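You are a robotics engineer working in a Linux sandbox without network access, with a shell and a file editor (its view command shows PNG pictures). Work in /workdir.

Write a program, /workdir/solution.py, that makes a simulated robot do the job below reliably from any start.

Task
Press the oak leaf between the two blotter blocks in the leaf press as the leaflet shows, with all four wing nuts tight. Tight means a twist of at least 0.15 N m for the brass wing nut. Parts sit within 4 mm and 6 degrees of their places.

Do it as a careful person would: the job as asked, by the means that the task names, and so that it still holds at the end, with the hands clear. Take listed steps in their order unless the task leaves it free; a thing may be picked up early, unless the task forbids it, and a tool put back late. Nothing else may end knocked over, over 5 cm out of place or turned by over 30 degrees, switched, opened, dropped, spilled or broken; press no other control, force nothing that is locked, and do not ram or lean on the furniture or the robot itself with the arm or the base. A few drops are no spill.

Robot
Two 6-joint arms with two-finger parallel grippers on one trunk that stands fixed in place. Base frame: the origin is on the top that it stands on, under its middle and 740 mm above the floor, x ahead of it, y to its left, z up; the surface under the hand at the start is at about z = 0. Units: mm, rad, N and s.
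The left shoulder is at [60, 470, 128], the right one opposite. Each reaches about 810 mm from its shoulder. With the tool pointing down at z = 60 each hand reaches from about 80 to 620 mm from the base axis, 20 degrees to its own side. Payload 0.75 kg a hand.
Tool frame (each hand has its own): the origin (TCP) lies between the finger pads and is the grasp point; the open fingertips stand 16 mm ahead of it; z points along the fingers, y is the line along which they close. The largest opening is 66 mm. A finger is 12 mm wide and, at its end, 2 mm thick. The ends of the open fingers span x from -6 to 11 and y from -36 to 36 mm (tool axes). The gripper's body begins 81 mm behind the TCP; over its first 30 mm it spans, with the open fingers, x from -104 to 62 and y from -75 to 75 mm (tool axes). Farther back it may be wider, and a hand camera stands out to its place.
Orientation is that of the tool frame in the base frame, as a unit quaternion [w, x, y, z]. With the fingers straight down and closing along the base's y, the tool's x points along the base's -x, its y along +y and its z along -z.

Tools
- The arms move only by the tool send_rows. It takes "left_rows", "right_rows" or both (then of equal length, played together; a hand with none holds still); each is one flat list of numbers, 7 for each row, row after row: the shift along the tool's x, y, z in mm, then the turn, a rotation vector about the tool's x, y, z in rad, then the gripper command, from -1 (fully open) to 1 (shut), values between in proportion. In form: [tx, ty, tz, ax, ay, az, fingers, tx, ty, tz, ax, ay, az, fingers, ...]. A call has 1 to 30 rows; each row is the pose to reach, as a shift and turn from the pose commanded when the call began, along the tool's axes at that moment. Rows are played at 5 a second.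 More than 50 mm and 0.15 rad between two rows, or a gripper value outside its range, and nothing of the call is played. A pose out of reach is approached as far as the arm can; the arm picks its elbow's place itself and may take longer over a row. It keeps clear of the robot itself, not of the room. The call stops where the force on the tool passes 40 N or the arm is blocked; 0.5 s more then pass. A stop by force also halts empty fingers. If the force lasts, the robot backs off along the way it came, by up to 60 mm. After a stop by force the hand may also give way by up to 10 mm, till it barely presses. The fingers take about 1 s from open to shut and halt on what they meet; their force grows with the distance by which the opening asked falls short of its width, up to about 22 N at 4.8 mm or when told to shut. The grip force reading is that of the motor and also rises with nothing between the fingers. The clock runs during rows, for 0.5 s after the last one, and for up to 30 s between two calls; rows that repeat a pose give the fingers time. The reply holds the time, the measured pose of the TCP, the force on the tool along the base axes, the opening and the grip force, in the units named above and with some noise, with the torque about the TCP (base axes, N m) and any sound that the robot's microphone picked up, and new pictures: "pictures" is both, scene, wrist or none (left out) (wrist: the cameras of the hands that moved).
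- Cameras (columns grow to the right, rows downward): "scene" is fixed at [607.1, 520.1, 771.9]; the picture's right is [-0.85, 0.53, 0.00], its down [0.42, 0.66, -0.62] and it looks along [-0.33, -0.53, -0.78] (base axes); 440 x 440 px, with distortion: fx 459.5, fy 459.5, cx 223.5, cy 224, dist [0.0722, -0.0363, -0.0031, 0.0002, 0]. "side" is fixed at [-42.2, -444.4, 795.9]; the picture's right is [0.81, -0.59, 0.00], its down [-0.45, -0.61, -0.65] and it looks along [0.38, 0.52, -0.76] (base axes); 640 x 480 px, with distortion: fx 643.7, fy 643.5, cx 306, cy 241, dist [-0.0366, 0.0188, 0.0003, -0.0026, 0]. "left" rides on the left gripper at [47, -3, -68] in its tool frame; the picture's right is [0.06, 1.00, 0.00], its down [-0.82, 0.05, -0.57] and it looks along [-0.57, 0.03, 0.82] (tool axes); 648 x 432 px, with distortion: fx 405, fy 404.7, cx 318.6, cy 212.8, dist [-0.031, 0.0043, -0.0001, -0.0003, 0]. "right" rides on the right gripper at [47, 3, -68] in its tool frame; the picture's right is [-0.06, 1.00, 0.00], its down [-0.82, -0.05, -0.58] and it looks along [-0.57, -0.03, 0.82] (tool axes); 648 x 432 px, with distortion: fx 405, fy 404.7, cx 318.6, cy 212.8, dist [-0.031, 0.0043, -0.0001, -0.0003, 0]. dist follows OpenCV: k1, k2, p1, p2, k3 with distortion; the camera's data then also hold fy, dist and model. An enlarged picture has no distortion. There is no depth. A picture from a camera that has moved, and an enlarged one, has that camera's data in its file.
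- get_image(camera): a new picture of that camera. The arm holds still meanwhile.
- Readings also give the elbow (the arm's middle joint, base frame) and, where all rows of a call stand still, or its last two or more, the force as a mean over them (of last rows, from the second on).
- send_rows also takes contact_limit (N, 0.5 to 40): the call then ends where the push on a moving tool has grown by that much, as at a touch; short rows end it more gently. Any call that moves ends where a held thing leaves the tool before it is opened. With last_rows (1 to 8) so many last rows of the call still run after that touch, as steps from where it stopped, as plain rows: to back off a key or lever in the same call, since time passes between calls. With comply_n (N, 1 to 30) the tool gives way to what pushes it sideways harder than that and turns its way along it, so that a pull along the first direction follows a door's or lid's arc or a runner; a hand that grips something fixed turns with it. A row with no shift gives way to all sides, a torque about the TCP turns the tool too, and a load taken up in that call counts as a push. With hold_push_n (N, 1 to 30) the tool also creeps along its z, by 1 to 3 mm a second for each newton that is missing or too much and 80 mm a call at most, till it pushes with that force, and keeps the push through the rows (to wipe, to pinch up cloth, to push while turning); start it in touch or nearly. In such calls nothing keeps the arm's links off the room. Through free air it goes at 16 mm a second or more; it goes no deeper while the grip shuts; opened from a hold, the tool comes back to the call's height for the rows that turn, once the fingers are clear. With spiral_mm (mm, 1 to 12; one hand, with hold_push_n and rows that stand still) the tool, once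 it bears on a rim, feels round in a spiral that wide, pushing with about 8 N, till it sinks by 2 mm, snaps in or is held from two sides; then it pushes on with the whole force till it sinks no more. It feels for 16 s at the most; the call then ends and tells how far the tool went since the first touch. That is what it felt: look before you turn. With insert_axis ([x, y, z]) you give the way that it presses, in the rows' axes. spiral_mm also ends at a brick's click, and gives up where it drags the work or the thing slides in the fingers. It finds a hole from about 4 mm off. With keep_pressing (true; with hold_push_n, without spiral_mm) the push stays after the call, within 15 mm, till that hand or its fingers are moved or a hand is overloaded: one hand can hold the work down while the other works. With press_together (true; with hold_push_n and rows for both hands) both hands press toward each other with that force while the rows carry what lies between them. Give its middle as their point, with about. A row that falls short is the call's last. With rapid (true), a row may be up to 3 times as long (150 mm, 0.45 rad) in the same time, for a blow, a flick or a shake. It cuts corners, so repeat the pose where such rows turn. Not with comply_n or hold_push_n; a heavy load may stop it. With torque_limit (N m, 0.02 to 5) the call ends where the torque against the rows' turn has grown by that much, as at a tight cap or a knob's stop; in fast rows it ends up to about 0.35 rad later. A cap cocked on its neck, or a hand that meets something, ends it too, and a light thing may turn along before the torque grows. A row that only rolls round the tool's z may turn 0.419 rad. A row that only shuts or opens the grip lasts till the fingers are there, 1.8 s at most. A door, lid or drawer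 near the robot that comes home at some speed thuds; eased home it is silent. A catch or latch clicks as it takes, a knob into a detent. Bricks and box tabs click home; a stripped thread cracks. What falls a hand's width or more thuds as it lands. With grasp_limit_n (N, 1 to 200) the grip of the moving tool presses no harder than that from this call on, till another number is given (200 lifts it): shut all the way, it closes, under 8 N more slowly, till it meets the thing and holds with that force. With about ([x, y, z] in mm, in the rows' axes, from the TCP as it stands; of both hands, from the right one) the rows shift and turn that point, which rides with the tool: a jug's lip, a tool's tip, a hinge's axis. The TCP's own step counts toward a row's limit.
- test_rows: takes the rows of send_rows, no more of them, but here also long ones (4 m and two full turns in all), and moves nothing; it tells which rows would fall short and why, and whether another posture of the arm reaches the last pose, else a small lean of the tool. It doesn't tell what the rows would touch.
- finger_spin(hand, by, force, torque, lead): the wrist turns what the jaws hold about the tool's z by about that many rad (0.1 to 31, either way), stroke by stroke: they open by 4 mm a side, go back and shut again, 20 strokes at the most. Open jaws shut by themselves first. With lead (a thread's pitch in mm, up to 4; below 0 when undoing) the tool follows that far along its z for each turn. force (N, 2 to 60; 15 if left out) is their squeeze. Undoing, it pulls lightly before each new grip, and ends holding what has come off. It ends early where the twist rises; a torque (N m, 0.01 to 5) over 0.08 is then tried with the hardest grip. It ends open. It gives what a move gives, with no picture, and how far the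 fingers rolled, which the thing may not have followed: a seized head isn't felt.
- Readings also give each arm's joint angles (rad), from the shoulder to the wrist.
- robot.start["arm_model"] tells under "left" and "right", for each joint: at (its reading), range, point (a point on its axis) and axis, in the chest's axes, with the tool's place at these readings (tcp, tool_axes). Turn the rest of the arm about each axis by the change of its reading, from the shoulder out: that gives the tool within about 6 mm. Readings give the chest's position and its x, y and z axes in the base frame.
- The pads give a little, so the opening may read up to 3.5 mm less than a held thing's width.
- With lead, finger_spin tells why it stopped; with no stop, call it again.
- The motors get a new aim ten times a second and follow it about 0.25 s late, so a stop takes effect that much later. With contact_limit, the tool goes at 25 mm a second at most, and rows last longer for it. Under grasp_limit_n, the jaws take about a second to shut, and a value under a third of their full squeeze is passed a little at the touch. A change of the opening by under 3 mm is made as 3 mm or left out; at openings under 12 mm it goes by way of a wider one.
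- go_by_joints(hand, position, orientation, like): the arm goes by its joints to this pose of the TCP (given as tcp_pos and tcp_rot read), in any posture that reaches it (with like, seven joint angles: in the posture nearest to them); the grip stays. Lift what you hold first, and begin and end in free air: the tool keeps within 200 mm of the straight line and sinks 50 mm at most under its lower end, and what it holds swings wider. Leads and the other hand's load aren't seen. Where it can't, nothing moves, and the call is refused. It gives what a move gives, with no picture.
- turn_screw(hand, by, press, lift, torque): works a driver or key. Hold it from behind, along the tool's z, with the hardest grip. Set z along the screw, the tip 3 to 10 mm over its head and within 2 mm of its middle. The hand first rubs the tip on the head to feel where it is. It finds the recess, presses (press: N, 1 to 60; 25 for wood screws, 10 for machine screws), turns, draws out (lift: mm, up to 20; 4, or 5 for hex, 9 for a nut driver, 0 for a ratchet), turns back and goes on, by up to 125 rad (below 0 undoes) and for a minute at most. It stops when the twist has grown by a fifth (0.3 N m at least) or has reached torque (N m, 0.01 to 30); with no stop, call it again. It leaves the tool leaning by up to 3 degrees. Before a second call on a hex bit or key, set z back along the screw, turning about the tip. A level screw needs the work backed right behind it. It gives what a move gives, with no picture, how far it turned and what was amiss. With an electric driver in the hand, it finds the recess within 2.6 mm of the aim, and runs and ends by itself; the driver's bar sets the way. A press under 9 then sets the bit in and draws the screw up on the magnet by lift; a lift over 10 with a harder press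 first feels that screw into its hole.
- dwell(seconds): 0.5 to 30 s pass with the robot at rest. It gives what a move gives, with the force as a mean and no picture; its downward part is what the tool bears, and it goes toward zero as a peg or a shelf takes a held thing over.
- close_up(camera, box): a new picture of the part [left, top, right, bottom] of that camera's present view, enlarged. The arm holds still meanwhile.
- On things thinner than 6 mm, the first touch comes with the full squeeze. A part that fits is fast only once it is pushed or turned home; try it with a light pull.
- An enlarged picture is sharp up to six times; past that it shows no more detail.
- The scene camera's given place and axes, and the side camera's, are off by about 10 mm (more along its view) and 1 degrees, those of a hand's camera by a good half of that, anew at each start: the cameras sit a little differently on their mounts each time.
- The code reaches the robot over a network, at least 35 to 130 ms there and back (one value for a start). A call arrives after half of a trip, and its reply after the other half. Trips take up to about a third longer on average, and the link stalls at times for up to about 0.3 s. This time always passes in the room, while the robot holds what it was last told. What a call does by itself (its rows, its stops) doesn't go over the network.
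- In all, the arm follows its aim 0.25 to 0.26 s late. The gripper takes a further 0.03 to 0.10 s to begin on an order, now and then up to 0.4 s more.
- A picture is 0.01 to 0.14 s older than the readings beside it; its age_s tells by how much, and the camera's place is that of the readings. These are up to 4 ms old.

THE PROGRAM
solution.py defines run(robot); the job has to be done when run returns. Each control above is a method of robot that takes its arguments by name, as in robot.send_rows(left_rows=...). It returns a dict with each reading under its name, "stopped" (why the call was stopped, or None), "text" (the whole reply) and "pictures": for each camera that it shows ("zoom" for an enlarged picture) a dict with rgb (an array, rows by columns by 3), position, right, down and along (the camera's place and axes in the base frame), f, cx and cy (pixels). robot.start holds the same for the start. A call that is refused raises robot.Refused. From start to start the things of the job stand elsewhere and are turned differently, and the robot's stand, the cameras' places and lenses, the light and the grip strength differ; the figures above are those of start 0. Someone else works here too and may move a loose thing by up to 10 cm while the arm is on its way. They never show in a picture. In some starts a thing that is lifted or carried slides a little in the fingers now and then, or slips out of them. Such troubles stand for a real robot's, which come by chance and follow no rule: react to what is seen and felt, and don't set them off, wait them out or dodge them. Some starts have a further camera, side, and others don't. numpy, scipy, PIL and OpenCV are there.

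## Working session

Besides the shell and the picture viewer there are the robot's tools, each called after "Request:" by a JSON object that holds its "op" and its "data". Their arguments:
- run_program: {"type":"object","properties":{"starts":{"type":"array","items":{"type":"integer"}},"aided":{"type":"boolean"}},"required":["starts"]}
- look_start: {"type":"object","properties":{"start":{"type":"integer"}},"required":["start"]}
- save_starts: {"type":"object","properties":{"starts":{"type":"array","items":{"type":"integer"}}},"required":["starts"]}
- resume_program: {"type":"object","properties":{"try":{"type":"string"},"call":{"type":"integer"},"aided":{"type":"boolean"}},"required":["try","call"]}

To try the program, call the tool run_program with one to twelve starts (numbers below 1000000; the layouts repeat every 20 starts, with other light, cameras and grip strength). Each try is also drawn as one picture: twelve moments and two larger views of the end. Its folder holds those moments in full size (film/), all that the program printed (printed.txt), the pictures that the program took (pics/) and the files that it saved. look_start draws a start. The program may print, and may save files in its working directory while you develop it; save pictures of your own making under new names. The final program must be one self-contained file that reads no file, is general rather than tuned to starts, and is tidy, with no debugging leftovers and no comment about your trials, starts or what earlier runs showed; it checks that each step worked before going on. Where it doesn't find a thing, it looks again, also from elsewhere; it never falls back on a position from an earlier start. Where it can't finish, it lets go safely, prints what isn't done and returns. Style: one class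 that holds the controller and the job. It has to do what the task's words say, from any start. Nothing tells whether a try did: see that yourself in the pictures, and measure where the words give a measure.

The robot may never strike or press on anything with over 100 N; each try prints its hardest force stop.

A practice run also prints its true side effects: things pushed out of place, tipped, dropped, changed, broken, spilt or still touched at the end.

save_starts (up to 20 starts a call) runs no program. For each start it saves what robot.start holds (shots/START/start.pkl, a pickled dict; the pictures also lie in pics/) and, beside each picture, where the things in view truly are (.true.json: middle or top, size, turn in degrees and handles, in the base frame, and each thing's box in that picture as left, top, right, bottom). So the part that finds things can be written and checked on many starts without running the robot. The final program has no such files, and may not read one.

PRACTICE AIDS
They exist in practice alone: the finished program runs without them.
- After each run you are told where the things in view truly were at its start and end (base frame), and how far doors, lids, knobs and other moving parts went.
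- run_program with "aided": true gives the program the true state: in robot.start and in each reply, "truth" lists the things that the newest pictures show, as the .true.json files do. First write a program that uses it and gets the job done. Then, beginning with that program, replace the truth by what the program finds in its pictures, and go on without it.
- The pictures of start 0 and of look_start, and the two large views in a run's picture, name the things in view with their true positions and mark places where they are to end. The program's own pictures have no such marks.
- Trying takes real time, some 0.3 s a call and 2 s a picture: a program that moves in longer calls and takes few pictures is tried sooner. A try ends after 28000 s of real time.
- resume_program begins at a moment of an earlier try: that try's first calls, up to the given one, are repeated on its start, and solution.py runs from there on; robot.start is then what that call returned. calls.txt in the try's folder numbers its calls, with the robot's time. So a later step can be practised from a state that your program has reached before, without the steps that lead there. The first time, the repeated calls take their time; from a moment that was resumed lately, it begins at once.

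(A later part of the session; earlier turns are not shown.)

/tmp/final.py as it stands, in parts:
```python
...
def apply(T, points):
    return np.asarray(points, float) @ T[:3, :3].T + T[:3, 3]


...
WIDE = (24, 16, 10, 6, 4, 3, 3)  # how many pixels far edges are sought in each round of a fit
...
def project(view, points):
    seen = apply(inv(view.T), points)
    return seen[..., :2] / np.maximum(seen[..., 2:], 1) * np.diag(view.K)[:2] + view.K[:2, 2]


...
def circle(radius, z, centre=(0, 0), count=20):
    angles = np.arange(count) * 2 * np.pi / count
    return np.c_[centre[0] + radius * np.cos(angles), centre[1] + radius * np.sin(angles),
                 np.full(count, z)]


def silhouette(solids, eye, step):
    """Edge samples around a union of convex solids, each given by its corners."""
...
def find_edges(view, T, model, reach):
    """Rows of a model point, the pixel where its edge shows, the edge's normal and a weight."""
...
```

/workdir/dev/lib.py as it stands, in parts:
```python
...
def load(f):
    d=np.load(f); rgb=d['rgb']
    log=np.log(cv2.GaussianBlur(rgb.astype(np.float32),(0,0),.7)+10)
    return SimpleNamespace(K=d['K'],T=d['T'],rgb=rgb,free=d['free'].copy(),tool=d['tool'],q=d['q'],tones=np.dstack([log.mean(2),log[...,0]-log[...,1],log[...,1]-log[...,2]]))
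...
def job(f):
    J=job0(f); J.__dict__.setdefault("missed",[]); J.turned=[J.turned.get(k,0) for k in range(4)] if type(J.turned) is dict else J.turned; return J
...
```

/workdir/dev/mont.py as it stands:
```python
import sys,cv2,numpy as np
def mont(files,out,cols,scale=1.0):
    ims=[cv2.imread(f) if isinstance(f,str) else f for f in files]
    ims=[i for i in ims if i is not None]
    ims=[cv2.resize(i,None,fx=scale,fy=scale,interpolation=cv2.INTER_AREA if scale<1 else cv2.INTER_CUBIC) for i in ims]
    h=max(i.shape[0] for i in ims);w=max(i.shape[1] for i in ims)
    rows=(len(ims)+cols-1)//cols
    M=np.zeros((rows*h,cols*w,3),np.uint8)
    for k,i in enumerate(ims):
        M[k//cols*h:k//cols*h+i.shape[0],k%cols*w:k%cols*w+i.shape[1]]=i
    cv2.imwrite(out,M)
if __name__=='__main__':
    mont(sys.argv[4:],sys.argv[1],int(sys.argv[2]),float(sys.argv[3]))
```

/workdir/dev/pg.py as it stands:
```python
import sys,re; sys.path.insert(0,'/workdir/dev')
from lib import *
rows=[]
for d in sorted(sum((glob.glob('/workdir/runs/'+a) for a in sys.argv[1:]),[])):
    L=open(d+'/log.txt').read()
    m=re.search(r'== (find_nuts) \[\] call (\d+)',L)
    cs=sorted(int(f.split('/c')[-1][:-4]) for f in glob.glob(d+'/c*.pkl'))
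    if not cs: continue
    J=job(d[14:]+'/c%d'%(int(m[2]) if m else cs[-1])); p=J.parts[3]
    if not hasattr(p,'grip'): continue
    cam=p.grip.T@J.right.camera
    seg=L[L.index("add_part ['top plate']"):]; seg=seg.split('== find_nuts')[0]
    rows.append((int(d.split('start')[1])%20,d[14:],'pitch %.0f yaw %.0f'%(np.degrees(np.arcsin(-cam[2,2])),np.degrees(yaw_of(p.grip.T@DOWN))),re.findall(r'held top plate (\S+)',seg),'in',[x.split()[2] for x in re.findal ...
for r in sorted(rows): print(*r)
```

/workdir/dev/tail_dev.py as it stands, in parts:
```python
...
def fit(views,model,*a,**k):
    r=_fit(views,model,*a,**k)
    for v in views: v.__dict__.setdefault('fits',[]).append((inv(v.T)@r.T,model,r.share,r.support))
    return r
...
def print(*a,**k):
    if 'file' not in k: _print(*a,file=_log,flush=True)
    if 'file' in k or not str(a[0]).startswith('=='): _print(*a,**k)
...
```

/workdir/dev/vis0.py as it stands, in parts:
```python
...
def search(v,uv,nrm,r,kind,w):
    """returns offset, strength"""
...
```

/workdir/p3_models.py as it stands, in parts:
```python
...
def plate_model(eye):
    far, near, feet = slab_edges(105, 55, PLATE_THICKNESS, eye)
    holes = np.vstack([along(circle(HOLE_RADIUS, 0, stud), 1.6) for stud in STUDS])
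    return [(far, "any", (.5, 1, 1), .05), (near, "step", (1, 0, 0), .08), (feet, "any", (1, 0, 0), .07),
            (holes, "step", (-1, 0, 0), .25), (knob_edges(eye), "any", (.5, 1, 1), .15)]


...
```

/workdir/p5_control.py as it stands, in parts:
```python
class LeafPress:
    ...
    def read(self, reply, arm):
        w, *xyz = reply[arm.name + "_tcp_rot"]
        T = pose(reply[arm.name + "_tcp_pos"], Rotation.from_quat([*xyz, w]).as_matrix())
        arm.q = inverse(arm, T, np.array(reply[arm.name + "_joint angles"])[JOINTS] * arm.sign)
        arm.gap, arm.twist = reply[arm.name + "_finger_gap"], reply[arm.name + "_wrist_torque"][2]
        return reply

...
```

Request:
{"op": "run_program", "data": {"starts": [300,301,302,303,304,305,306,307,308,309,310,311]}}

```text
start 300: the program ran to its end; ended at 1784 s after 1412 calls; force stops 0; side effects: none; picture: runs/080_start300/film.png
truly, at the start (base frame, mm): leaf press base middle [333.0, 8.0, 40.0], turned 13.0 degrees; blotter block middle [268.0, 281.0, 26.0], turned -91.0 degrees; blotter block middle [448.0, 279.0, 26.0], turned -91.0 degrees; orange oak leaf middle [358.0, 285.0, 22.0], turned -91.0 degrees; press top plate middle [283.0, -194.0, 43.0], turned -91.0 degrees; brass wing nut middle [388.0, -155.0, 20.0], turned -91.0 degrees; brass wing nut middle [458.0, -156.0, 20.0], turned -91.0 degrees; brass wing nut middle [387.0, -235.0, 20.0], turned -91.0 degrees; brass wing nut middle [457.0, -236.0, 20.0], turned -91.0 degrees; press parts board middle [360.0, 45.0, 11.0], turned -91.0 degrees; leaf press leaflet middle [618.0, 46.0, 133.0], turned -90.0 degrees
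truly, at the end (base frame, mm): leaf press base middle [302.0, -11.0, 40.0], turned 6.0 degrees; blotter block middle [301.0, -11.0, 33.0], turned 6.0 degrees; blotter block middle [301.0, -12.0, 44.0], turned 6.0 degrees; orange oak leaf middle [307.0, -10.0, 39.0], turned -175.0 degrees; press top plate middle [302.0, -13.0, 72.0], turned -174.0 degrees; brass wing nut middle [218.0, -60.0, 73.0], turned 80.0 degrees; brass wing nut middle [210.0, 18.0, 73.0], turned 110.0 degrees; brass wing nut middle [387.0, 37.0, 73.0], turned 165.0 degrees; brass wing nut middle [395.0, -41.0, 73.0], turned 57.0 degrees; striped runner middle [391.0, 530.0, 15.0], its own corners [[391.0, 505.0, 1.0], [244.0, 578.0, 25.0], [261.0, 447.0, 1.0], [548.0, 498.0, 1.0]], 25% lying open; press parts board middle [360.0, 45.0, 11.0], turned -91.0 degrees
Trying again: the wing nut has slipped
Trying again: the fingers slipped off a wing nut
The leaf is pressed.

start 301: the program ran to its end; ended at 1703 s after 1253 calls; force stops 0; side effects: none; picture: runs/080_start301/film.png
truly, at the start (base frame, mm): leaf press base middle [247.0, 94.0, 40.0], turned -55.0 degrees; blotter block middle [217.0, 313.0, 26.0], turned -91.0 degrees; blotter block middle [397.0, 310.0, 26.0], turned -91.0 degrees; orange oak leaf middle [307.0, 317.0, 22.0], turned -91.0 degrees; press top plate middle [230.0, -162.0, 43.0], turned -91.0 degrees; brass wing nut middle [335.0, -124.0, 20.0], turned -91.0 degrees; brass wing nut middle [405.0, -125.0, 20.0], turned -91.0 degrees; brass wing nut middle [334.0, -204.0, 20.0], turned -91.0 degrees; brass wing nut middle [404.0, -205.0, 20.0], turned -91.0 degrees; press parts board middle [309.0, 77.0, 11.0], turned -91.0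 degrees; leaf press leaflet middle [575.0, 35.0, 133.0], turned -90.0 degrees; striped runner middle [341.0, 529.0, 15.0], its own corners [[341.0, 505.0, 1.0], [194.0, 578.0, 25.0], [211.0, 447.0, 1.0], [498.0, 497.0, 1.0]], 25% lying open
truly, at the end (base frame, mm): leaf press base middle [248.0, 96.0, 40.0], turned -57.0 degrees; blotter block middle [250.0, 97.0, 44.0], turned -57.0 degrees; blotter block middle [249.0, 96.0, 33.0], turned -57.0 degrees; orange oak leaf middle [247.0, 100.0, 39.0], turned -57.0 degrees; press top plate middle [249.0, 96.0, 72.0], turned -57.0 degrees; brass wing nut middle [330.0, 42.0, 73.0], turned 155.0 degrees; brass wing nut middle [264.0, 0.0, 73.0], turned 84.0 degrees; brass wing nut middle [233.0, 191.0, 73.0], turned 154.0 degrees; brass wing nut middle [167.0, 149.0, 73.0], turned 132.0 degrees; striped runner middle [341.0, 529.0, 15.0], its own corners [[341.0, 505.0, 1.0], [194.0, 578.0, 25.0], [211.0, 447.0, 1.0], [498.0, 497.0, 1.0]], 25% lying open; press parts board middle [309.0, 77.0, 11.0], turned -91.0 degrees; leaf press leaflet middle [575.0, 35.0, 133.0], turned -90.0 degrees
The leaf is pressed.

start 302: the program ran to its end; ended at 1847 s after 1377 calls; force stops 0; side effects: none; picture: runs/080_start302/film.png
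truly, at the start (base frame, mm): leaf press base middle [250.0, 85.0, 40.0], turned -7.0 degrees; blotter block middle [215.0, 255.0, 26.0], turned -90.0 degrees; blotter block middle [395.0, 256.0, 26.0], turned -90.0 degrees; orange oak leaf middle [305.0, 260.0, 22.0], turned -90.0 degrees; press top plate middle [238.0, -220.0, 43.0], turned -90.0 degrees; brass wing nut middle [342.0, -180.0, 20.0], turned -90.0 degrees; brass wing nut middle [390.0, -185.0, 16.0], turned 26.0 degrees; brass wing nut middle [354.0, -243.0, 16.0], turned 94.0 degrees; brass wing nut middle [413.0, -259.0, 20.0], turned -90.0 degrees; press parts board middle [311.0, 20.0, 11.0], turned -90.0 degrees; leaf press leaflet middle [569.0, -44.0, 133.0], turned -89.0 degrees; striped runner middle [341.0, 480.0, 15.0], its own corners [[341.0, 455.0, 1.0], [194.0, 528.0, 25.0], [211.0, 397.0, 1.0], [498.0, 448.0, 1.0]], 25% lying open
truly, at the end (base frame, mm): leaf press base middle [251.0, 87.0, 40.0], turned -7.0 degrees; blotter block middle [251.0, 87.0, 44.0], turned -6.0 degrees; blotter block middle [252.0, 87.0, 33.0], turned -6.0 degrees; orange oak leaf middle [246.0, 86.0, 39.0], turned -6.0 degrees; press top plate middle [252.0, 88.0, 72.0], turned -6.0 degrees; brass wing nut middle [158.0, 58.0, 73.0], turned 105.0 degrees; brass wing nut middle [344.0, 116.0, 73.0], turned -29.0 degrees; brass wing nut middle [335.0, 38.0, 73.0], turned 146.0 degrees; brass wing nut middle [167.0, 136.0, 73.0], turned -41.0 degrees; striped runner middle [341.0, 480.0, 15.0], its own corners [[341.0, 455.0, 1.0], [194.0, 528.0, 25.0], [211.0, 397.0, 1.0], [498.0, 448.0, 1.0]], 25% lying open; press parts board middle [311.0, 20.0, 11.0], turned -90.0 degrees; leaf press leaflet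 middle [569.0, -44.0, 133.0], turned -89.0 degrees
Trying again: the right arm was stopped: stopped in row 13 (right hand): the held thing left the tool; the commanded pose is now the measured one
Trying again: a wing nut is not where it was
Trying again: the fingers slipped off a wing nut
The leaf is pressed.

start 303: the program ran to its end; ended at 2140 s after 1484 calls; force stops 0; side effects: none; picture: runs/080_start303/film.png
truly, at the start (base frame, mm): leaf press base middle [298.0, 115.0, 40.0], turned -29.0 degrees; blotter block middle [260.0, 320.0, 26.0], turned -90.0 degrees; blotter block middle [440.0, 320.0, 26.0], turned -90.0 degrees; orange oak leaf middle [350.0, 325.0, 22.0], turned -90.0 degrees; press top plate middle [280.0, -155.0, 43.0], turned -90.0 degrees; brass wing nut middle [385.0, -115.0, 20.0], turned -90.0 degrees; brass wing nut middle [455.0, -115.0, 20.0], turned -90.0 degrees; brass wing nut middle [395.0, -191.0, 16.0], turned -108.0 degrees; brass wing nut middle [455.0, -195.0, 20.0], turned -90.0 degrees; press parts board middle [355.0, 85.0, 11.0], turned -90.0 degrees; leaf press leaflet middle [619.0, 59.0, 133.0], turned -91.0 degrees
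truly, at the end (base frame, mm): leaf press base middle [301.0, 121.0, 40.0], turned -29.0 degrees; blotter block middle [302.0, 123.0, 44.0], turned -30.0 degrees; blotter block middle [302.0, 121.0, 33.0], turned -29.0 degrees; orange oak leaf middle [297.0, 124.0, 39.0], turned -28.0 degrees; press top plate middle [301.0, 120.0, 72.0], turned 151.0 degrees; brass wing nut middle [243.0, 198.0, 73.0], turned 159.0 degrees; brass wing nut middle [205.0, 130.0, 73.0], turned 139.0 degrees; brass wing nut middle [360.0, 43.0, 73.0], turned -28.0 degrees; brass wing nut middle [398.0, 112.0, 73.0], turned 165.0 degrees; striped runner middle [391.0, 580.0, 15.0], its own corners [[391.0, 555.0, 1.0], [244.0, 628.0, 25.0], [261.0, 497.0, 1.0], [548.0, 548.0, 1.0]], 25% lying open; press parts board middle [355.0, 85.0, 11.0], turned -90.0 degrees
Trying again: the top plate did not go over the studs
Trying again: the top plate did not go over the studs
Trying again: the upper blotter does not sit in its place
Trying again: the top plate did not go over the studs
Trying again: the fingers slipped off a wing nut
The leaf is pressed.

start 304: the program ran to its end; ended at 1802 s after 1322 calls; force stops 0; side effects: none; picture: runs/080_start304/film.png
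truly, at the start (base frame, mm): leaf press base middle [297.0, 29.0, 40.0], turned 25.0 degrees; blotter block middle [210.0, 220.0, 26.0], turned -90.0 degrees; blotter block middle [390.0, 220.0, 26.0], turned -90.0 degrees; orange oak leaf middle [300.0, 225.0, 22.0], turned -90.0 degrees; press top plate middle [230.0, -255.0, 43.0], turned -90.0 degrees; brass wing nut middle [335.0, -215.0, 20.0], turned -90.0 degrees; brass wing nut middle [405.0, -215.0, 20.0], turned -90.0 degrees; brass wing nut middle [335.0, -295.0, 20.0], turned -90.0 degrees; brass wing nut middle [405.0, -295.0, 20.0], turned -90.0 degrees; press parts board middle [305.0, -15.0, 11.0], turned -90.0 degrees; leaf press leaflet middle [561.0, 5.0, 133.0], turned -89.0 degrees
truly, at the end (base frame, mm): leaf press base middle [296.0, 31.0, 40.0], turned 25.0 degrees; blotter block middle [296.0, 31.0, 44.0], turned 25.0 degrees; blotter block middle [296.0, 31.0, 33.0], turned -155.0 degrees; orange oak leaf middle [294.0, 29.0, 39.0], turned 24.0 degrees; press top plate middle [296.0, 32.0, 72.0], turned -155.0 degrees; brass wing nut middle [232.0, -42.0, 73.0], turned 98.0 degrees; brass wing nut middle [361.0, 103.0, 73.0], turned 133.0 degrees; brass wing nut middle [199.0, 29.0, 73.0], turned 85.0 degrees; brass wing nut middle [394.0, 33.0, 73.0], turned 161.0 degrees; striped runner middle [341.0, 480.0, 15.0], its own corners [[341.0, 455.0, 1.0], [194.0, 528.0, 25.0], [211.0, 397.0, 1.0], [498.0, 448.0, 1.0]], 25% lying open; press parts board middle [305.0, -15.0, 11.0], turned -90.0 degrees
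Trying again: the left arm was stopped: stopped in row 5 (left hand): the held thing left the tool; the commanded pose is now the measured one
Trying again: the left arm was stopped: stopped in row 24 (left hand): the held thing left the tool; the commanded pose is now the measured one
The leaf is pressed.

start 305: the program ran to its end; ended at 1613 s after 1202 calls; force stops 0; side effects: none; picture: runs/080_start305/film.png
truly, at the start (base frame, mm): leaf press base middle [312.0, 57.0, 40.0], turned -72.0 degrees; blotter block middle [255.0, 273.0, 26.0], turned -89.0 degrees; blotter block middle [435.0, 276.0, 26.0], turned -89.0 degrees; orange oak leaf middle [345.0, 280.0, 22.0], turned -89.0 degrees; press top plate middle [283.0, -202.0, 43.0], turned -89.0 degrees; brass wing nut middle [387.0, -160.0, 20.0], turned -89.0 degrees; brass wing nut middle [457.0, -159.0, 20.0], turned -89.0 degrees; brass wing nut middle [389.0, -240.0, 20.0], turned -89.0 degrees; brass wing nut middle [448.0, -250.0, 16.0], turned -34.0 degrees; press parts board middle [354.0, 40.0, 11.0], turned -89.0 degrees; leaf press leaflet middle [620.0, 27.0, 133.0], turned -89.0 degrees
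truly, at the end (base frame, mm): leaf press base middle [311.0, 57.0, 40.0], turned -75.0 degrees; blotter block middle [313.0, 57.0, 33.0], turned -76.0 degrees; blotter block middle [312.0, 57.0, 44.0], turned -75.0 degrees; orange oak leaf middle [311.0, 61.0, 39.0], turned -75.0 degrees; press top plate middle [313.0, 56.0, 72.0], turned -75.0 degrees; brass wing nut middle [297.0, -40.0, 73.0], turned 77.0 degrees; brass wing nut middle [372.0, -19.0, 73.0], turned 83.0 degrees; brass wing nut middle [250.0, 132.0, 73.0], turned 140.0 degrees; brass wing nut middle [325.0, 153.0, 73.0], turned 166.0 degrees; striped runner middle [391.0, 530.0, 15.0], its own corners [[391.0, 505.0, 1.0], [244.0, 578.0, 25.0], [261.0, 447.0, 1.0], [548.0, 498.0, 1.0]], 25% lying open; press parts board middle [354.0, 40.0, 11.0], turned -89.0 degrees
The leaf is pressed.

start 306: the program ran to its end; ended at 2037 s after 1521 calls; force stops 0; side effects: none; picture: runs/080_start306/film.png
truly, at the start (base frame, mm): leaf press base middle [245.0, -1.0, 40.0], turned 31.0 degrees; blotter block middle [210.0, 220.0, 26.0], turned -90.0 degrees; blotter block middle [390.0, 220.0, 26.0], turned -90.0 degrees; orange oak leaf middle [300.0, 225.0, 22.0], turned -90.0 degrees; press top plate middle [230.0, -255.0, 43.0], turned -90.0 degrees; brass wing nut middle [345.0, -225.0, 15.0], turned 95.0 degrees; brass wing nut middle [416.0, -207.0, 16.0], turned -70.0 degrees; brass wing nut middle [335.0, -295.0, 20.0], turned -90.0 degrees; brass wing nut middle [414.0, -280.0, 16.0], turned -104.0 degrees; press parts board middle [305.0, -15.0, 11.0], turned -90.0 degrees; leaf press leaflet middle [564.0, -5.0, 133.0], turned -91.0 degrees
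truly, at the end (base frame, mm): leaf press base middle [245.0, 1.0, 40.0], turned 30.0 degrees; blotter block middle [244.0, 2.0, 33.0], turned -151.0 degrees; blotter block middle [244.0, 1.0, 44.0], turned -150.0 degrees; orange oak leaf middle [248.0, 4.0, 39.0], turned -150.0 degrees; press top plate middle [245.0, 1.0, 72.0], turned -150.0 degrees; brass wing nut middle [341.0, 12.0, 73.0], turned -52.0 degrees; brass wing nut middle [148.0, -9.0, 73.0], turned -67.0 degrees; brass wing nut middle [187.0, -77.0, 73.0], turned 73.0 degrees; brass wing nut middle [303.0, 79.0, 73.0], turned -25.0 degrees; striped runner middle [341.0, 479.0, 15.0], its own corners [[341.0, 455.0, 1.0], [194.0, 528.0, 25.0], [211.0, 397.0, 1.0], [498.0, 447.0, 1.0]], 25% lying open; press parts board middle [305.0, -15.0, 11.0], turned -90.0 degrees
Trying again: the right arm was stopped: stopped in row 3 (right hand): the held thing left the tool; the commanded pose is now the measured one
Trying again: the right arm was stopped: stopped in row 3 (right hand): the held thing left the tool; the commanded pose is now the measured one
Trying again: the fingers slipped off a wing nut
Trying again: the fingers slipped off a wing nut
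The leaf is pressed.

start 307: the program ran to its end; ended at 1725 s after 1253 calls; force stops 0; side effects: none; picture: runs/080_start307/film.png
truly, at the start (base frame, mm): leaf press base middle [262.0, -49.0, 40.0], turned 174.0 degrees; blotter block middle [216.0, 228.0, 26.0], turned -92.0 degrees; blotter block middle [396.0, 223.0, 26.0], turned -92.0 degrees; orange oak leaf middle [306.0, 231.0, 22.0], turned -92.0 degrees; press top plate middle [222.0, -247.0, 43.0], turned -92.0 degrees; brass wing nut middle [313.0, -204.0, 16.0], turned -17.0 degrees; brass wing nut middle [398.0, -212.0, 20.0], turned -92.0 degrees; brass wing nut middle [325.0, -290.0, 20.0], turned -92.0 degrees; brass wing nut middle [392.0, -304.0, 16.0], turned 84.0 degrees; press parts board middle [304.0, -9.0, 11.0], turned -92.0 degrees; leaf press leaflet middle [571.0, -54.0, 133.0], turned -90.0 degrees
truly, at the end (base frame, mm): leaf press base middle [261.0, -47.0, 40.0], turned 173.0 degrees; blotter block middle [261.0, -46.0, 44.0], turned -7.0 degrees; blotter block middle [261.0, -47.0, 33.0], turned -7.0 degrees; orange oak leaf middle [267.0, -47.0, 39.0], turned 173.0 degrees; press top plate middle [261.0, -46.0, 72.0], turned 173.0 degrees; brass wing nut middle [354.0, -20.0, 73.0], turned 75.0 degrees; brass wing nut middle [344.0, -97.0, 73.0], turned 89.0 degrees; brass wing nut middle [168.0, -75.0, 73.0], turned 114.0 degrees; brass wing nut middle [178.0, 3.0, 73.0], turned -80.0 degrees; striped runner middle [341.0, 480.0, 15.0], its own corners [[341.0, 455.0, 1.0], [194.0, 528.0, 25.0], [211.0, 397.0, 1.0], [498.0, 448.0, 1.0]], 25% lying open; press parts board middle [304.0, -9.0, 11.0], turned -92.0 degrees; leaf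 press leaflet middle [571.0, -54.0, 133.0], turned -90.0 degrees
The leaf is pressed.

start 308: the program ran to its end; ended at 1776 s after 1271 calls; force stops 0; side effects: none; picture: runs/080_start308/film.png
truly, at the start (base frame, mm): leaf press base middle [291.0, 26.0, 40.0], turned 1.0 degrees; blotter block middle [217.0, 320.0, 26.0], turned -92.0 degrees; blotter block middle [397.0, 313.0, 26.0], turned -92.0 degrees; orange oak leaf middle [307.0, 322.0, 22.0], turned -92.0 degrees; press top plate middle [218.0, -155.0, 43.0], turned -92.0 degrees; brass wing nut middle [325.0, -120.0, 20.0], turned -92.0 degrees; brass wing nut middle [394.0, -122.0, 20.0], turned -92.0 degrees; brass wing nut middle [321.0, -199.0, 20.0], turned -92.0 degrees; brass wing nut middle [400.0, -204.0, 16.0], turned -92.0 degrees; press parts board middle [302.0, 82.0, 11.0], turned -92.0 degrees; leaf press leaflet middle [575.0, 85.0, 133.0], turned -90.0 degrees
truly, at the end (base frame, mm): leaf press base middle [290.0, 26.0, 40.0], turned -1.0 degrees; blotter block middle [290.0, 26.0, 33.0], turned -1.0 degrees; blotter block middle [290.0, 26.0, 44.0], turned -1.0 degrees; orange oak leaf middle [285.0, 26.0, 39.0], turned -1.0 degrees; press top plate middle [290.0, 27.0, 72.0], turned 179.0 degrees; brass wing nut middle [379.0, -14.0, 73.0], turned 88.0 degrees; brass wing nut middle [201.0, -12.0, 73.0], turned 110.0 degrees; brass wing nut middle [202.0, 66.0, 73.0], turned 90.0 degrees; brass wing nut middle [380.0, 64.0, 73.0], turned 140.0 degrees; striped runner middle [341.0, 579.0, 15.0], its own corners [[341.0, 555.0, 1.0], [194.0, 628.0, 25.0], [211.0, 497.0, 1.0], [498.0, 547.0, 1.0]], 25% lying open; press parts board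 middle [302.0, 82.0, 11.0], turned -92.0 degrees; leaf press leaflet middle [575.0, 85.0, 133.0], turned -90.0 degrees
The leaf is pressed.

start 309: the program ran to its end; ended at 2015 s after 1440 calls; force stops 0; side effects: none; picture: runs/080_start309/film.png
truly, at the start (base frame, mm): leaf press base middle [255.0, 85.0, 40.0], turned -90.0 degrees; blotter block middle [210.0, 320.0, 26.0], turned -90.0 degrees; blotter block middle [390.0, 320.0, 26.0], turned -90.0 degrees; orange oak leaf middle [300.0, 325.0, 22.0], turned -90.0 degrees; press top plate middle [230.0, -155.0, 43.0], turned -90.0 degrees; brass wing nut middle [335.0, -115.0, 20.0], turned -90.0 degrees; brass wing nut middle [405.0, -115.0, 20.0], turned -90.0 degrees; brass wing nut middle [335.0, -195.0, 20.0], turned -90.0 degrees; brass wing nut middle [423.0, -216.0, 16.0], turned -118.0 degrees; leaf press leaflet middle [566.0, 109.0, 133.0], turned -91.0 degrees; press parts board middle [305.0, 85.0, 11.0], turned -90.0 degrees; striped runner middle [341.0, 580.0, 15.0], its own corners [[341.0, 555.0, 1.0], [194.0, 628.0, 25.0], [211.0, 497.0, 1.0], [498.0, 548.0, 1.0]], 25% lying open
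truly, at the end (base frame, mm): leaf press base middle [254.0, 85.0, 40.0], turned -92.0 degrees; blotter block middle [255.0, 85.0, 33.0], turned -92.0 degrees; blotter block middle [256.0, 86.0, 44.0], turned -92.0 degrees; orange oak leaf middle [255.0, 91.0, 39.0], turned -92.0 degrees; press top plate middle [255.0, 85.0, 72.0], turned -92.0 degrees; brass wing nut middle [218.0, 175.0, 73.0], turned -68.0 degrees; brass wing nut middle [291.0, -5.0, 73.0], turned 103.0 degrees; brass wing nut middle [213.0, -3.0, 73.0], turned 85.0 degrees; brass wing nut middle [296.0, 173.0, 73.0], turned -30.0 degrees; striped runner middle [341.0, 580.0, 15.0], its own corners [[341.0, 555.0, 1.0], [194.0, 628.0, 25.0], [211.0, 497.0, 1.0], [498.0, 548.0, 1.0]], 25% lying open; press parts board middle [305.0, 85.0, 11.0], turned -90.0 degrees; leaf press leaflet middle [566.0, 109.0, 133.0], turned -91.0 degrees
Trying again: the right arm was stopped: stopped in row 3 (right hand): the held thing left the tool; the commanded pose is now the measured one
Trying again: the fingers slipped off a wing nut
Trying again: the fingers slipped off a wing nut
The leaf is pressed.

start 310: the program ran to its end; ended at 1931 s after 1399 calls; force stops 0; side effects: none; picture: runs/080_start310/film.png
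truly, at the start (base frame, mm): leaf press base middle [295.0, 22.0, 40.0], turned -62.0 degrees; blotter block middle [219.0, 250.0, 26.0], turned -92.0 degrees; blotter block middle [398.0, 243.0, 26.0], turned -92.0 degrees; orange oak leaf middle [309.0, 251.0, 22.0], turned -92.0 degrees; press top plate middle [219.0, -225.0, 43.0], turned -92.0 degrees; brass wing nut middle [325.0, -190.0, 20.0], turned -92.0 degrees; brass wing nut middle [395.0, -193.0, 20.0], turned -92.0 degrees; brass wing nut middle [322.0, -270.0, 20.0], turned -92.0 degrees; brass wing nut middle [392.0, -273.0, 20.0], turned -92.0 degrees; press parts board middle [304.0, 11.0, 11.0], turned -92.0 degrees; leaf press leaflet middle [575.0, -15.0, 133.0], turned -90.0 degrees
truly, at the end (base frame, mm): leaf press base middle [296.0, 23.0, 40.0], turned -64.0 degrees; blotter block middle [297.0, 22.0, 33.0], turned -63.0 degrees; blotter block middle [295.0, 23.0, 44.0], turned -64.0 degrees; orange oak leaf middle [293.0, 28.0, 39.0], turned -64.0 degrees; press top plate middle [296.0, 23.0, 72.0], turned -64.0 degrees; brass wing nut middle [371.0, -40.0, 73.0], turned 78.0 degrees; brass wing nut middle [222.0, 86.0, 73.0], turned 139.0 degrees; brass wing nut middle [300.0, -74.0, 73.0], turned 38.0 degrees; brass wing nut middle [292.0, 120.0, 73.0], turned 136.0 degrees; striped runner middle [341.0, 479.0, 15.0], its own corners [[341.0, 455.0, 1.0], [194.0, 528.0, 25.0], [211.0, 397.0, 1.0], [498.0, 447.0, 1.0]], 25% lying open; press parts board middle [304.0, 12.0, 11.0], turned -92.0 degrees
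Trying again: the leaf does not sit in its place
The leaf is pressed.

start 311: the program ran to its end; ended at 1647 s after 1212 calls; force stops 0; side effects: none; picture: runs/080_start311/film.png
truly, at the start (base frame, mm): leaf press base middle [277.0, -8.0, 40.0], turned -179.0 degrees; blotter block middle [222.0, 228.0, 26.0], turned -92.0 degrees; blotter block middle [402.0, 220.0, 26.0], turned -92.0 degrees; orange oak leaf middle [312.0, 229.0, 22.0], turned -92.0 degrees; press top plate middle [221.0, -247.0, 43.0], turned -92.0 degrees; brass wing nut middle [328.0, -212.0, 20.0], turned -92.0 degrees; brass wing nut middle [398.0, -215.0, 20.0], turned -92.0 degrees; brass wing nut middle [340.0, -297.0, 16.0], turned 118.0 degrees; brass wing nut middle [394.0, -295.0, 20.0], turned -92.0 degrees; press parts board middle [306.0, -11.0, 11.0], turned -92.0 degrees; leaf press leaflet middle [575.0, -15.0, 133.0], turned -90.0 degrees
truly, at the end (base frame, mm): leaf press base middle [276.0, -8.0, 40.0], turned 180.0 degrees; blotter block middle [275.0, -9.0, 44.0], turned 0.0 degrees; blotter block middle [276.0, -8.0, 33.0], turned 0.0 degrees; orange oak leaf middle [271.0, -9.0, 39.0], turned 0.0 degrees; press top plate middle [276.0, -7.0, 72.0], turned 180.0 degrees; brass wing nut middle [365.0, -48.0, 73.0], turned 105.0 degrees; brass wing nut middle [187.0, 31.0, 73.0], turned 74.0 degrees; brass wing nut middle [365.0, 30.0, 73.0], turned 124.0 degrees; brass wing nut middle [187.0, -47.0, 73.0], turned 124.0 degrees; striped runner middle [341.0, 480.0, 15.0], its own corners [[341.0, 455.0, 1.0], [194.0, 528.0, 25.0], [211.0, 397.0, 1.0], [498.0, 448.0, 1.0]], 25% lying open; press parts board middle [306.0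, -11.0, 11.0], turned -93.0 degrees
The leaf is pressed.
```

```bash
cd /workdir; grep misfit runs/080_start303/log.txt; awk '/add_part \[.top plate/{p=1} /find_nuts/{p=0} p' runs/080_start303/log.txt | cut -c1-150; python3 dev/pg.py '080_*'; grep -c "not rolled" runs/080_*/log.txt | awk -F: '{s+=$2} END{print s}'
```

```text
misfit 0.5676678986605161 11 [302.5  113.58  29.91 150.83   0.  ]
== add_part ['top plate'] call 124 t 211 real 273 cpu 30
 find press 0.91 103 [302.95 112.95  28.95 150.78   0.  ]
  level ['0.99 239 0.018']
top plate [ 285.26 -156.89   34.08   89.24    0.  ]
 press 0.98 127 [-0.12  0.28 -0.39 -0.08]
 refit 0.68 90 [ 0.39  1.63 -0.99 -0.4  -0.19  0.02]
  excess 2.0 -> 2.4
  excess 2.4 -> 1.9
  excess 1.9 -> 0.5
 at [ 0.99  0.29 -0.03]
 gap 31.0 31
 held top plate 0.81 [-2.17  1.51  3.99  1.46  4.34 -2.42] 31.0
 hover [ 5.21  0.34 -9.74  0.11  0.96  0.37]
 sunk [ 3.91  1.77 -3.43  0.29  1.06  1.31]
 in [-0.18  2.72 26.56  0.48  1.32 -0.98]
 held top plate 0.84 [-1.37  0.31  0.83  1.43  3.27  0.16] 31.0
 hover [ 3.38  0.88 -6.76  0.07  1.27  0.16]
 sunk [ 2.44  1.2  -4.49  0.24  0.95  0.19]
 in [ 0.12  1.02 26.8   0.65  0.76  0.01]
 seat [ 0.12  1.02 26.8   0.65  0.76  0.01]
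Trying again: the top plate did not go over the studs
 find press 0.97 187 [302.42 114.07  29.89 150.76   0.  ]
== add_part ['top plate'] call 191 t 316 real 407 cpu 35
  slanted ['0.86 469']
top plate [ 286.09 -154.98   35.26   92.82    0.  ]
 find press 0.91 104 [302.69 113.53  29.07 150.79   0.  ]
 press 0.9 102 [-0.08 -0.17  0.1   0.01]
 check 0.73 [ 0.36 -1.61  0.71 -0.1 ]
== add_part ['top plate'] call 201 t 344 real 452 cpu 49
 find press 0.91 103 [302.79 113.73  29.34 150.81   0.  ]
  level ['0.97 235 0.014']
top plate [ 286.57 -155.44   34.25   92.67    0.  ]
 press 0.98 126 [-0.48  0.39 -0.34 -0.12]
 refit 0.71 95 [ 0.61  1.71 -1.15 -0.4  -0.13  0.06]
 at [ 0.52 -0.01 -0.42]
 gap 31.0 31
 held top plate 0.76 [-2.28  1.54  3.73  1.48  4.04 -2.23] 31.0
 hover [ 3.56  0.69 -7.87 -0.09  0.85  0.41]
 sunk [ 1.73  2.06 -4.63  0.26  0.29  0.75]
 in [ 1.6   0.56 26.55 -0.04  0.65 -0.54]
 held top plate 0.85 [-1.74  0.68  0.66  2.26  4.14  0.01] 31.0
 hover [ 3.99  0.69 -9.54 -0.48  0.55  0.05]
 sunk [ 1.96  2.71 -4.49 -0.28  0.44  0.32]
 in [ 1.84  1.55 26.69  0.48  0.14 -0.36]
 seat [ 1.84  1.55 26.69  0.48  0.14 -0.36]
Trying again: the top plate did not go over the studs
 find press 0.97 187 [303.12 114.02  29.88 150.75   0.  ]
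== add_part ['top plate'] call 254 t 430 real 552 cpu 53
  slanted ['0.89 484']
top plate [ 287.58 -153.65   34.66   96.45    0.  ]
 find press 0.89 101 [302.97 114.08  29.3  150.84   0.  ]
 press 0.9 102 [ 0.04 -0.09 -0.01 -0.02]
 check 0.73 [ 0.11 -4.53  0.77 -0.33]
Trying again: the upper blotter does not sit in its place
 find press 0.97 181 [302.69 114.17  29.63 150.74   0.  ]
== add_part ['upper blotter'] call 273 t 472 real 603 cpu 67
  slanted ['0.84 197']
upper blotter [305.38 118.67  49.52 150.31   0.  ]
 rescue ['0.1 0 -3', '1.5 0 3', '1.6 0 18', '1.8 0 -1', '1.9 0 -5', '2.0 0 18']
 refit 0.98 62 [ 3.58  1.8   4.06  0.06 -0.84  0.34]
 at [-0.1  -0.18  0.81]
 gap 55.4 56
 held upper blotter 1.0 [-3.16  0.19 -4.7   0.2   0.19  0.02] 55.4
== add_part ['upper blotter'] call 297 t 509 real 645 cpu 75
  slanted ['1.00 235']
upper blotter [266.43 319.05  29.59  89.36   3.22]
 find press 0.97 148 [302.66 114.11  30.68 150.89   0.  ]
 press 0.96 146 [-0.1  -0.02  0.22 -0.  ]
 check 0.99 [ 0.98  0.65 -3.52  0.83]
== add_part ['upper blotter'] call 305 t 525 real 667 cpu 82
  level ['1.00 94 0.003']
upper blotter [266.78 318.86  30.42  89.38   0.  ]
 refit 1.0 63 [ 0.93  0.18 -0.73  0.    0.26 -0.05]
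 at [-0.41  0.29 -1.5 ]
 gap 55.4 56
 held upper blotter 0.95 [-0.38 -0.5   0.36 -0.05  0.21  0.03] 55.4
 aside 1.0 21 [ 1.3  -1.03 -0.37]
 held upper blotter 0.96 [-0.02  0.01  0.01 -0.09  0.02 -0.02] 55.4
 press 0.96 77 [ 0.53 -0.05 -2.24 -0.11]
 put [ 0.23  0.2  -0.64  0.18  0.19 -0.1 ]
 press 0.97 126 [ 0.13  0.14 -0.2   0.02]
 check 1.0 [ 0.17  0.09  0.2  -0.2 ]
== add_part ['top plate'] call 331 t 558 real 698 cpu 84
 find press 0.9 102 [302.99 114.04  29.24 150.8    0.  ]
  level ['0.97 239 0.010']
top plate [ 288.03 -154.07   34.22   96.41    0.  ]
 press 0.98 135 [-0.59  0.28 -0.45 -0.09]
 refit 0.67 89 [ 0.97  1.99 -1.08 -0.46 -0.04  0.04]
 at [ 0.3   0.07 -1.48]
 gap 31.0 31
 held top plate 0.85 [-2.25  1.26  3.81  1.51  4.12 -2.32] 31.0
 hover [ 5.77  0.78 -9.02  0.09  1.06  0.21]
 sunk [ 2.64  1.37 -4.    0.48  0.58  0.7 ]
 in [ 0.27  1.17 26.41  0.11  0.95 -0.38]
 held top plate 0.87 [-1.37  0.76  0.67  2.36  3.32  0.17] 31.0
 hover [ 4.08  0.47 -9.37  0.02  1.2   0.37]
 sunk [ 1.79  1.89 -4.96  0.22  0.73  1.05]
 in [ 1.07  0.79 27.02  0.34  0.94 -0.82]
 seat [ 1.07  0.79 27.02  0.34  0.94 -0.82]
Trying again: the top plate did not go over the studs
 find press 0.97 188 [303.09 114.68  29.98 150.79   0.  ]
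== add_part ['top plate'] call 395 t 660 real 793 cpu 88
  slanted ['0.81 436']
top plate [ 288.6  -151.71   33.89   99.79    0.  ]
 find press 0.91 103 [302.86 114.46  29.17 150.81   0.  ]
 press 0.91 102 [-0.08 -0.09 -0.01  0.02]
 check 0.73 [ 0.41 -0.81  0.82 -0.35]
== add_part ['top plate'] call 405 t 689 real 831 cpu 102
 find press 0.91 103 [302.93 114.65  29.31 150.82   0.  ]
  level ['0.96 282 0.020']
top plate [ 288.52 -150.97   33.87   99.96    0.  ]
 press 0.96 165 [-0.36  0.22 -0.74 -0.06]
 refit 0.61 63 [-1.09  1.41 -0.71  0.07  0.07 -0.14]
 at [ 0.68 -0.6  -1.32]
 gap 31.0 31
 held top plate 0.95 [-0.64  1.72  4.11  1.75  0.44  0.01] 31.0
 hover [ 3.76  0.21 -6.53 -0.09  0.68  0.03]
 sunk [-3.76  0.17  7.77  0.11 -0.44  0.42]
 in [ 0.04  0.24 12.82 -0.5   0.17 -0.32]
 seat [ 0.34  0.45  4.69 -0.16  0.   -0.08]
 plate 0.76 [ 0.46 -0.5   1.57 -0.47 -0.14  0.41]
0 080_start300 pitch 54 yaw 0 ['0.79'] in ['8.69']  []
1 080_start301 pitch 35 yaw -45 ['0.73'] in ['12.85']  []
2 080_start302 pitch 35 yaw -90 ['0.67'] in ['11.99']  []
3 080_start303 pitch 84 yaw -75 ['0.81', '0.84', '0.76', '0.85', '0.85', '0.87', '0.95'] in ['26.56', '26.8', '26.55', '26.69', '26.41', '27.02', '12.82']  ['the top plate did not go over ', 'the top plate did not go over ', 'the upper blotter does not sit', 'the top plate did not go over ']
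4 080_start304 pitch 45 yaw 0 ['0.78'] in ['11.93']  []
5 080_start305 pitch 35 yaw -30 ['0.67'] in ['13.07']  []
6 080_start306 pitch 55 yaw 0 ['0.74', '0.7'] in ['19.74', '12.']  []
7 080_start307 pitch 55 yaw 0 ['0.89'] in ['13.6']  []
8 080_start308 pitch 44 yaw 30 ['0.87'] in ['13.11']  []
9 080_start309 pitch 35 yaw -15 ['0.82'] in ['9.97']  []
10 080_start310 pitch 45 yaw -30 ['0.83', '0.83'] in ['21.16', '11.64']  []
11 080_start311 pitch 55 yaw 0 ['0.84'] in ['11.79']  []
0
```

```bash
cd /workdir && ls runs/080_start303/v1[2-9]?.jpg runs/080_start303/v4[0-4]?.jpg; python3 dev/mont.py dev/m1.png 2 1 $(ls runs/080_start303/v1[2-9]?.jpg | sed -n 4,7p) $(ls runs/080_start303/v4[0-4]?.jpg | sed -n 5,6p)
```

```text
runs/080_start303/v124.jpg
runs/080_start303/v127.jpg
runs/080_start303/v129.jpg
runs/080_start303/v131.jpg
runs/080_start303/v133.jpg
runs/080_start303/v150.jpg
runs/080_start303/v162.jpg
runs/080_start303/v191.jpg
runs/080_start303/v195.jpg
runs/080_start303/v197.jpg
runs/080_start303/v199.jpg
runs/080_start303/v401.jpg
runs/080_start303/v403.jpg
runs/080_start303/v405.jpg
runs/080_start303/v407.jpg
runs/080_start303/v409.jpg
runs/080_start303/v412.jpg
runs/080_start303/v414.jpg
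runs/080_start303/v424.jpg
runs/080_start303/v443.jpg
runs/080_start303/v445.jpg
runs/080_start303/v449.jpg
```

View /workdir/dev/m1.png

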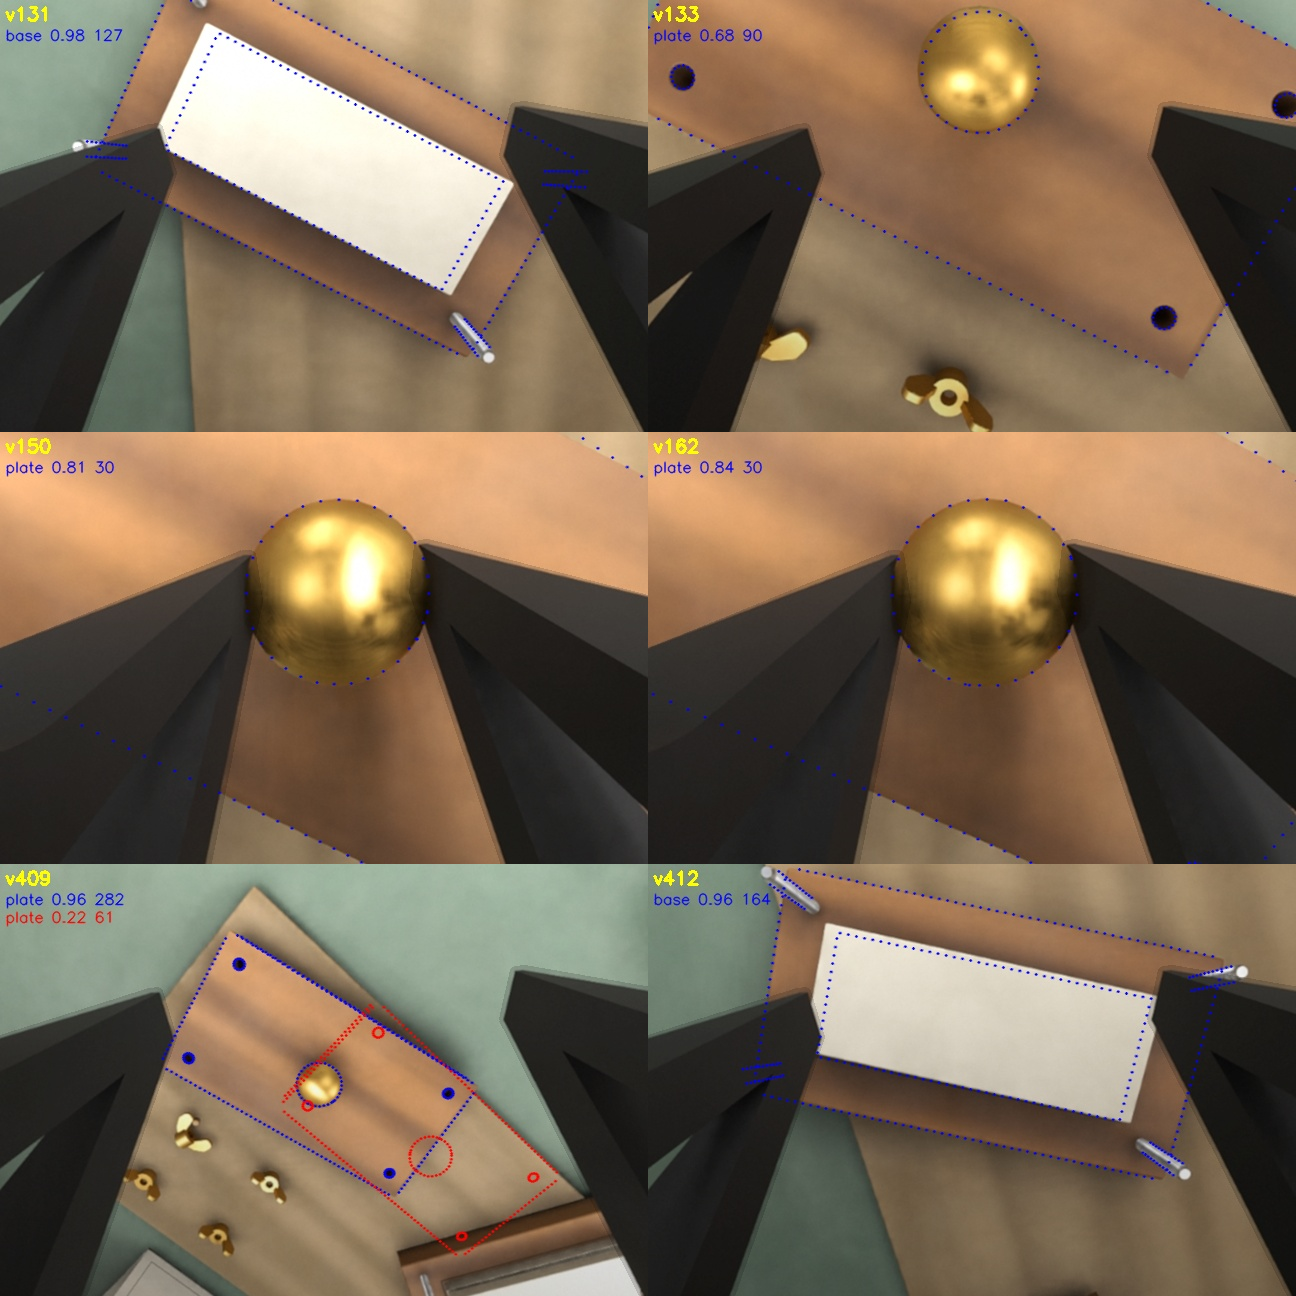

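```bash
cd /workdir && cat > dev/knob.py <<'E'
import sys,re; sys.path.insert(0,'/workdir/dev')
import lib; from lib import *
views=[]
for d in sorted(glob.glob('/workdir/runs/080_*')):
    L=open(d+'/log.txt').read()
    c0=int(re.search(r"add_part \['top plate'\] call (\d+)",L)[1])
    cs=sorted(int(f.split('/c')[-1][:-4]) for f in glob.glob(d+'/c*.pkl'))
    P=job(d[14:]+'/c%d'%c0).parts[3].T
    for n in range(c0,c0+14):
        f=d+'/v%03d.npz'%n
        if os.path.exists(f):
            v=load(f)
            if 'right' in str(np.load(f)['arm']) and norm(v.T[:3,3]-P[:3,3])<200:
                m=lambda eye: plate_model(eye)[:4]
                r=fit([v],m,P,[5,5,2,.015,.015,.05],WIDE)
                if r.support>40: views.append((v,r.T,f)); print(f[14:],round(r.share,2),round(r.support),round(norm(v.T[:3,3]-P[:3,3])))
def model(p):
    K=np.array([(p[0]*np.cos(a),p[1]+p[2]*np.sin(a)) for a in np.linspace(-1.2,1.2,7)])
    S=[np.vstack([circle(*ring) for ring in K])]
    return lambda eye:[(silhouette(S,eye,3),'any',(.5,1,1),.15)]
p=np.array([15.6,23,10.3])
for reach in (6,5,4,3):
    E=[find_edges(v,T,model(p),reach) for v,T,_ in views]
    def res(x):
        out=[]
        for (v,T,_),rows in zip(views,E):
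            pts=rows[:,:3].copy(); pts[:,:2]*=x[0]/p[0]; pts[:,2]=x[1]+(pts[:,2]-p[1])*x[2]/p[2]
            out.append(((project(v,apply(T,pts))-rows[:,3:5])*rows[:,5:7]).sum(1)*rows[:,7])
        return np.concatenate(out)
    r=least_squares(res,p,loss='cauchy',f_scale=1); print(r.x,np.median(abs(res(p))),np.median(abs(r.fun))); p=r.x
E
python3 dev/knob.py; grep -h "held top plate" runs/080_*/log.txt runs/078_*/log.txt | cut -c16-
```

```text
080_start300/v166.npz 0.94 103 158
080_start301/v141.npz 0.9 110 142
080_start302/v156.npz 0.76 61 149
080_start303/v133.npz 0.78 76 135
080_start304/v217.npz 0.97 116 151
080_start305/v142.npz 0.9 79 152
080_start306/v149.npz 0.83 86 150
080_start307/v142.npz 0.96 104 158
080_start308/v153.npz 0.99 90 155
080_start309/v147.npz 0.94 87 145
080_start310/v221.npz 0.99 85 152
080_start311/v147.npz 0.91 102 150
[16.11 23.79  9.76] 1.4426112056742317 0.9358661931764075
[16.12 23.89  9.73] 0.9199007536550043 0.8948650761035134
[16.12 23.97  9.84] 0.8306767106495159 0.7839362965989457
[16.12 24.14  9.67] 0.5552322159451053 0.5540569684388984
 0.79 [ 0.29 -0.09 -0.49 -0.01 -0.65 -0.13] 31.3
 0.73 [-0.33  0.25  0.07 -0.48  0.16  0.21] 31.2
 0.67 [-0.24  2.15  1.45  0.33  0.68  0.04] 31.1
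 0.81 [-2.17  1.51  3.99  1.46  4.34 -2.42] 31.0
 0.84 [-1.37  0.31  0.83  1.43  3.27  0.16] 31.0
 0.76 [-2.28  1.54  3.73  1.48  4.04 -2.23] 31.0
 0.85 [-1.74  0.68  0.66  2.26  4.14  0.01] 31.0
 0.85 [-2.25  1.26  3.81  1.51  4.12 -2.32] 31.0
 0.87 [-1.37  0.76  0.67  2.36  3.32  0.17] 31.0
 0.95 [-0.64  1.72  4.11  1.75  0.44  0.01] 31.0
 0.78 [ 0.22  0.01 -0.3   0.07 -0.56  0.06] 31.2
 0.67 [-0.51  0.58 -0.01 -0.09 -0.66 -0.18] 31.2
 0.74 [-0.75 -0.01 -0.02  0.15 -0.57  0.15] 31.3
 0.7 [-0.05  2.55 -0.92  6.05 -0.94  0.25] 31.3
 0.89 [ 0.32  0.13 -0.51 -0.08 -0.27  0.05] 31.1
 0.87 [ 0.11 -0.41 -0.51  0.36 -0.65 -0.17] 31.1
 0.82 [ 0.4   0.12 -0.09  0.19 -0.56  0.21] 31.3
 0.83 [-0.7   0.35  0.05 -0.42 -0.32 -0.23] 31.2
 0.83 [ 0.33 -0.33  0.08 -0.98 -0.67 -0.13] 31.2
 0.84 [ 0.28 -0.08 -1.15  0.29 -0.45  0.08] 31.3
 0.75 [ 0.08 -0.31 -0.26 -0.65 -0.24  0.4 ] 31.3
 0.66 [ 0.33  0.72 -0.02 -0.23  0.06 -0.41] 31.5
 0.7 [-0.08 -0.15 -0.01 -0.43  0.12  0.02] 31.5
 0.55 [-0.2   1.78  0.81  0.05 -0.2   0.14] 31.2
 0.48 [-0.04  7.31  5.33  2.06 -2.35  4.81] 31.2
 0.48 [-0.68  3.64 -1.33  0.4  -1.97  1.46] 31.2
 0.64 [-0.01 -0.33 -0.66  1.    0.38 -0.7 ] 31.2
 0.8 [ 0.04  0.49  0.03  0.23 -0.81  0.01] 31.1
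 0.84 [ 0.24 -0.68 -0.87 -0.13 -0.39  0.04] 31.2
 0.82 [ 0.21  0.46 -0.25  0.04 -0.31  0.39] 31.2
 0.82 [ 0.39 -0.54  0.16 -0.4  -0.31 -0.27] 31.3
 0.84 [ 0.39 -0.48 -0.24 -0.36 -0.09 -0.17] 31.3
 0.77 [-0.24  0.35  0.03  0.1  -0.49  0.34] 31.3
 0.77 [ 0.44 -0.11 -2.38 -0.75 -0.16 -1.52] 31.3
 0.75 [ 0.06  0.5  -0.39  0.15 -0.05 -0.25] 31.2
 0.38 [ 1.    3.1  -1.8  -0.78 -2.93  1.83] 30.9
 0.5 [ 1.38 -0.86 -1.63  1.53 -2.61  0.9 ] 30.9
 0.54 [-0.39  1.52  0.78 -0.15 -0.14 -0.26] 31.2
 0.55 [-0.3   0.07  0.18  0.05  0.74 -0.12] 31.2
```

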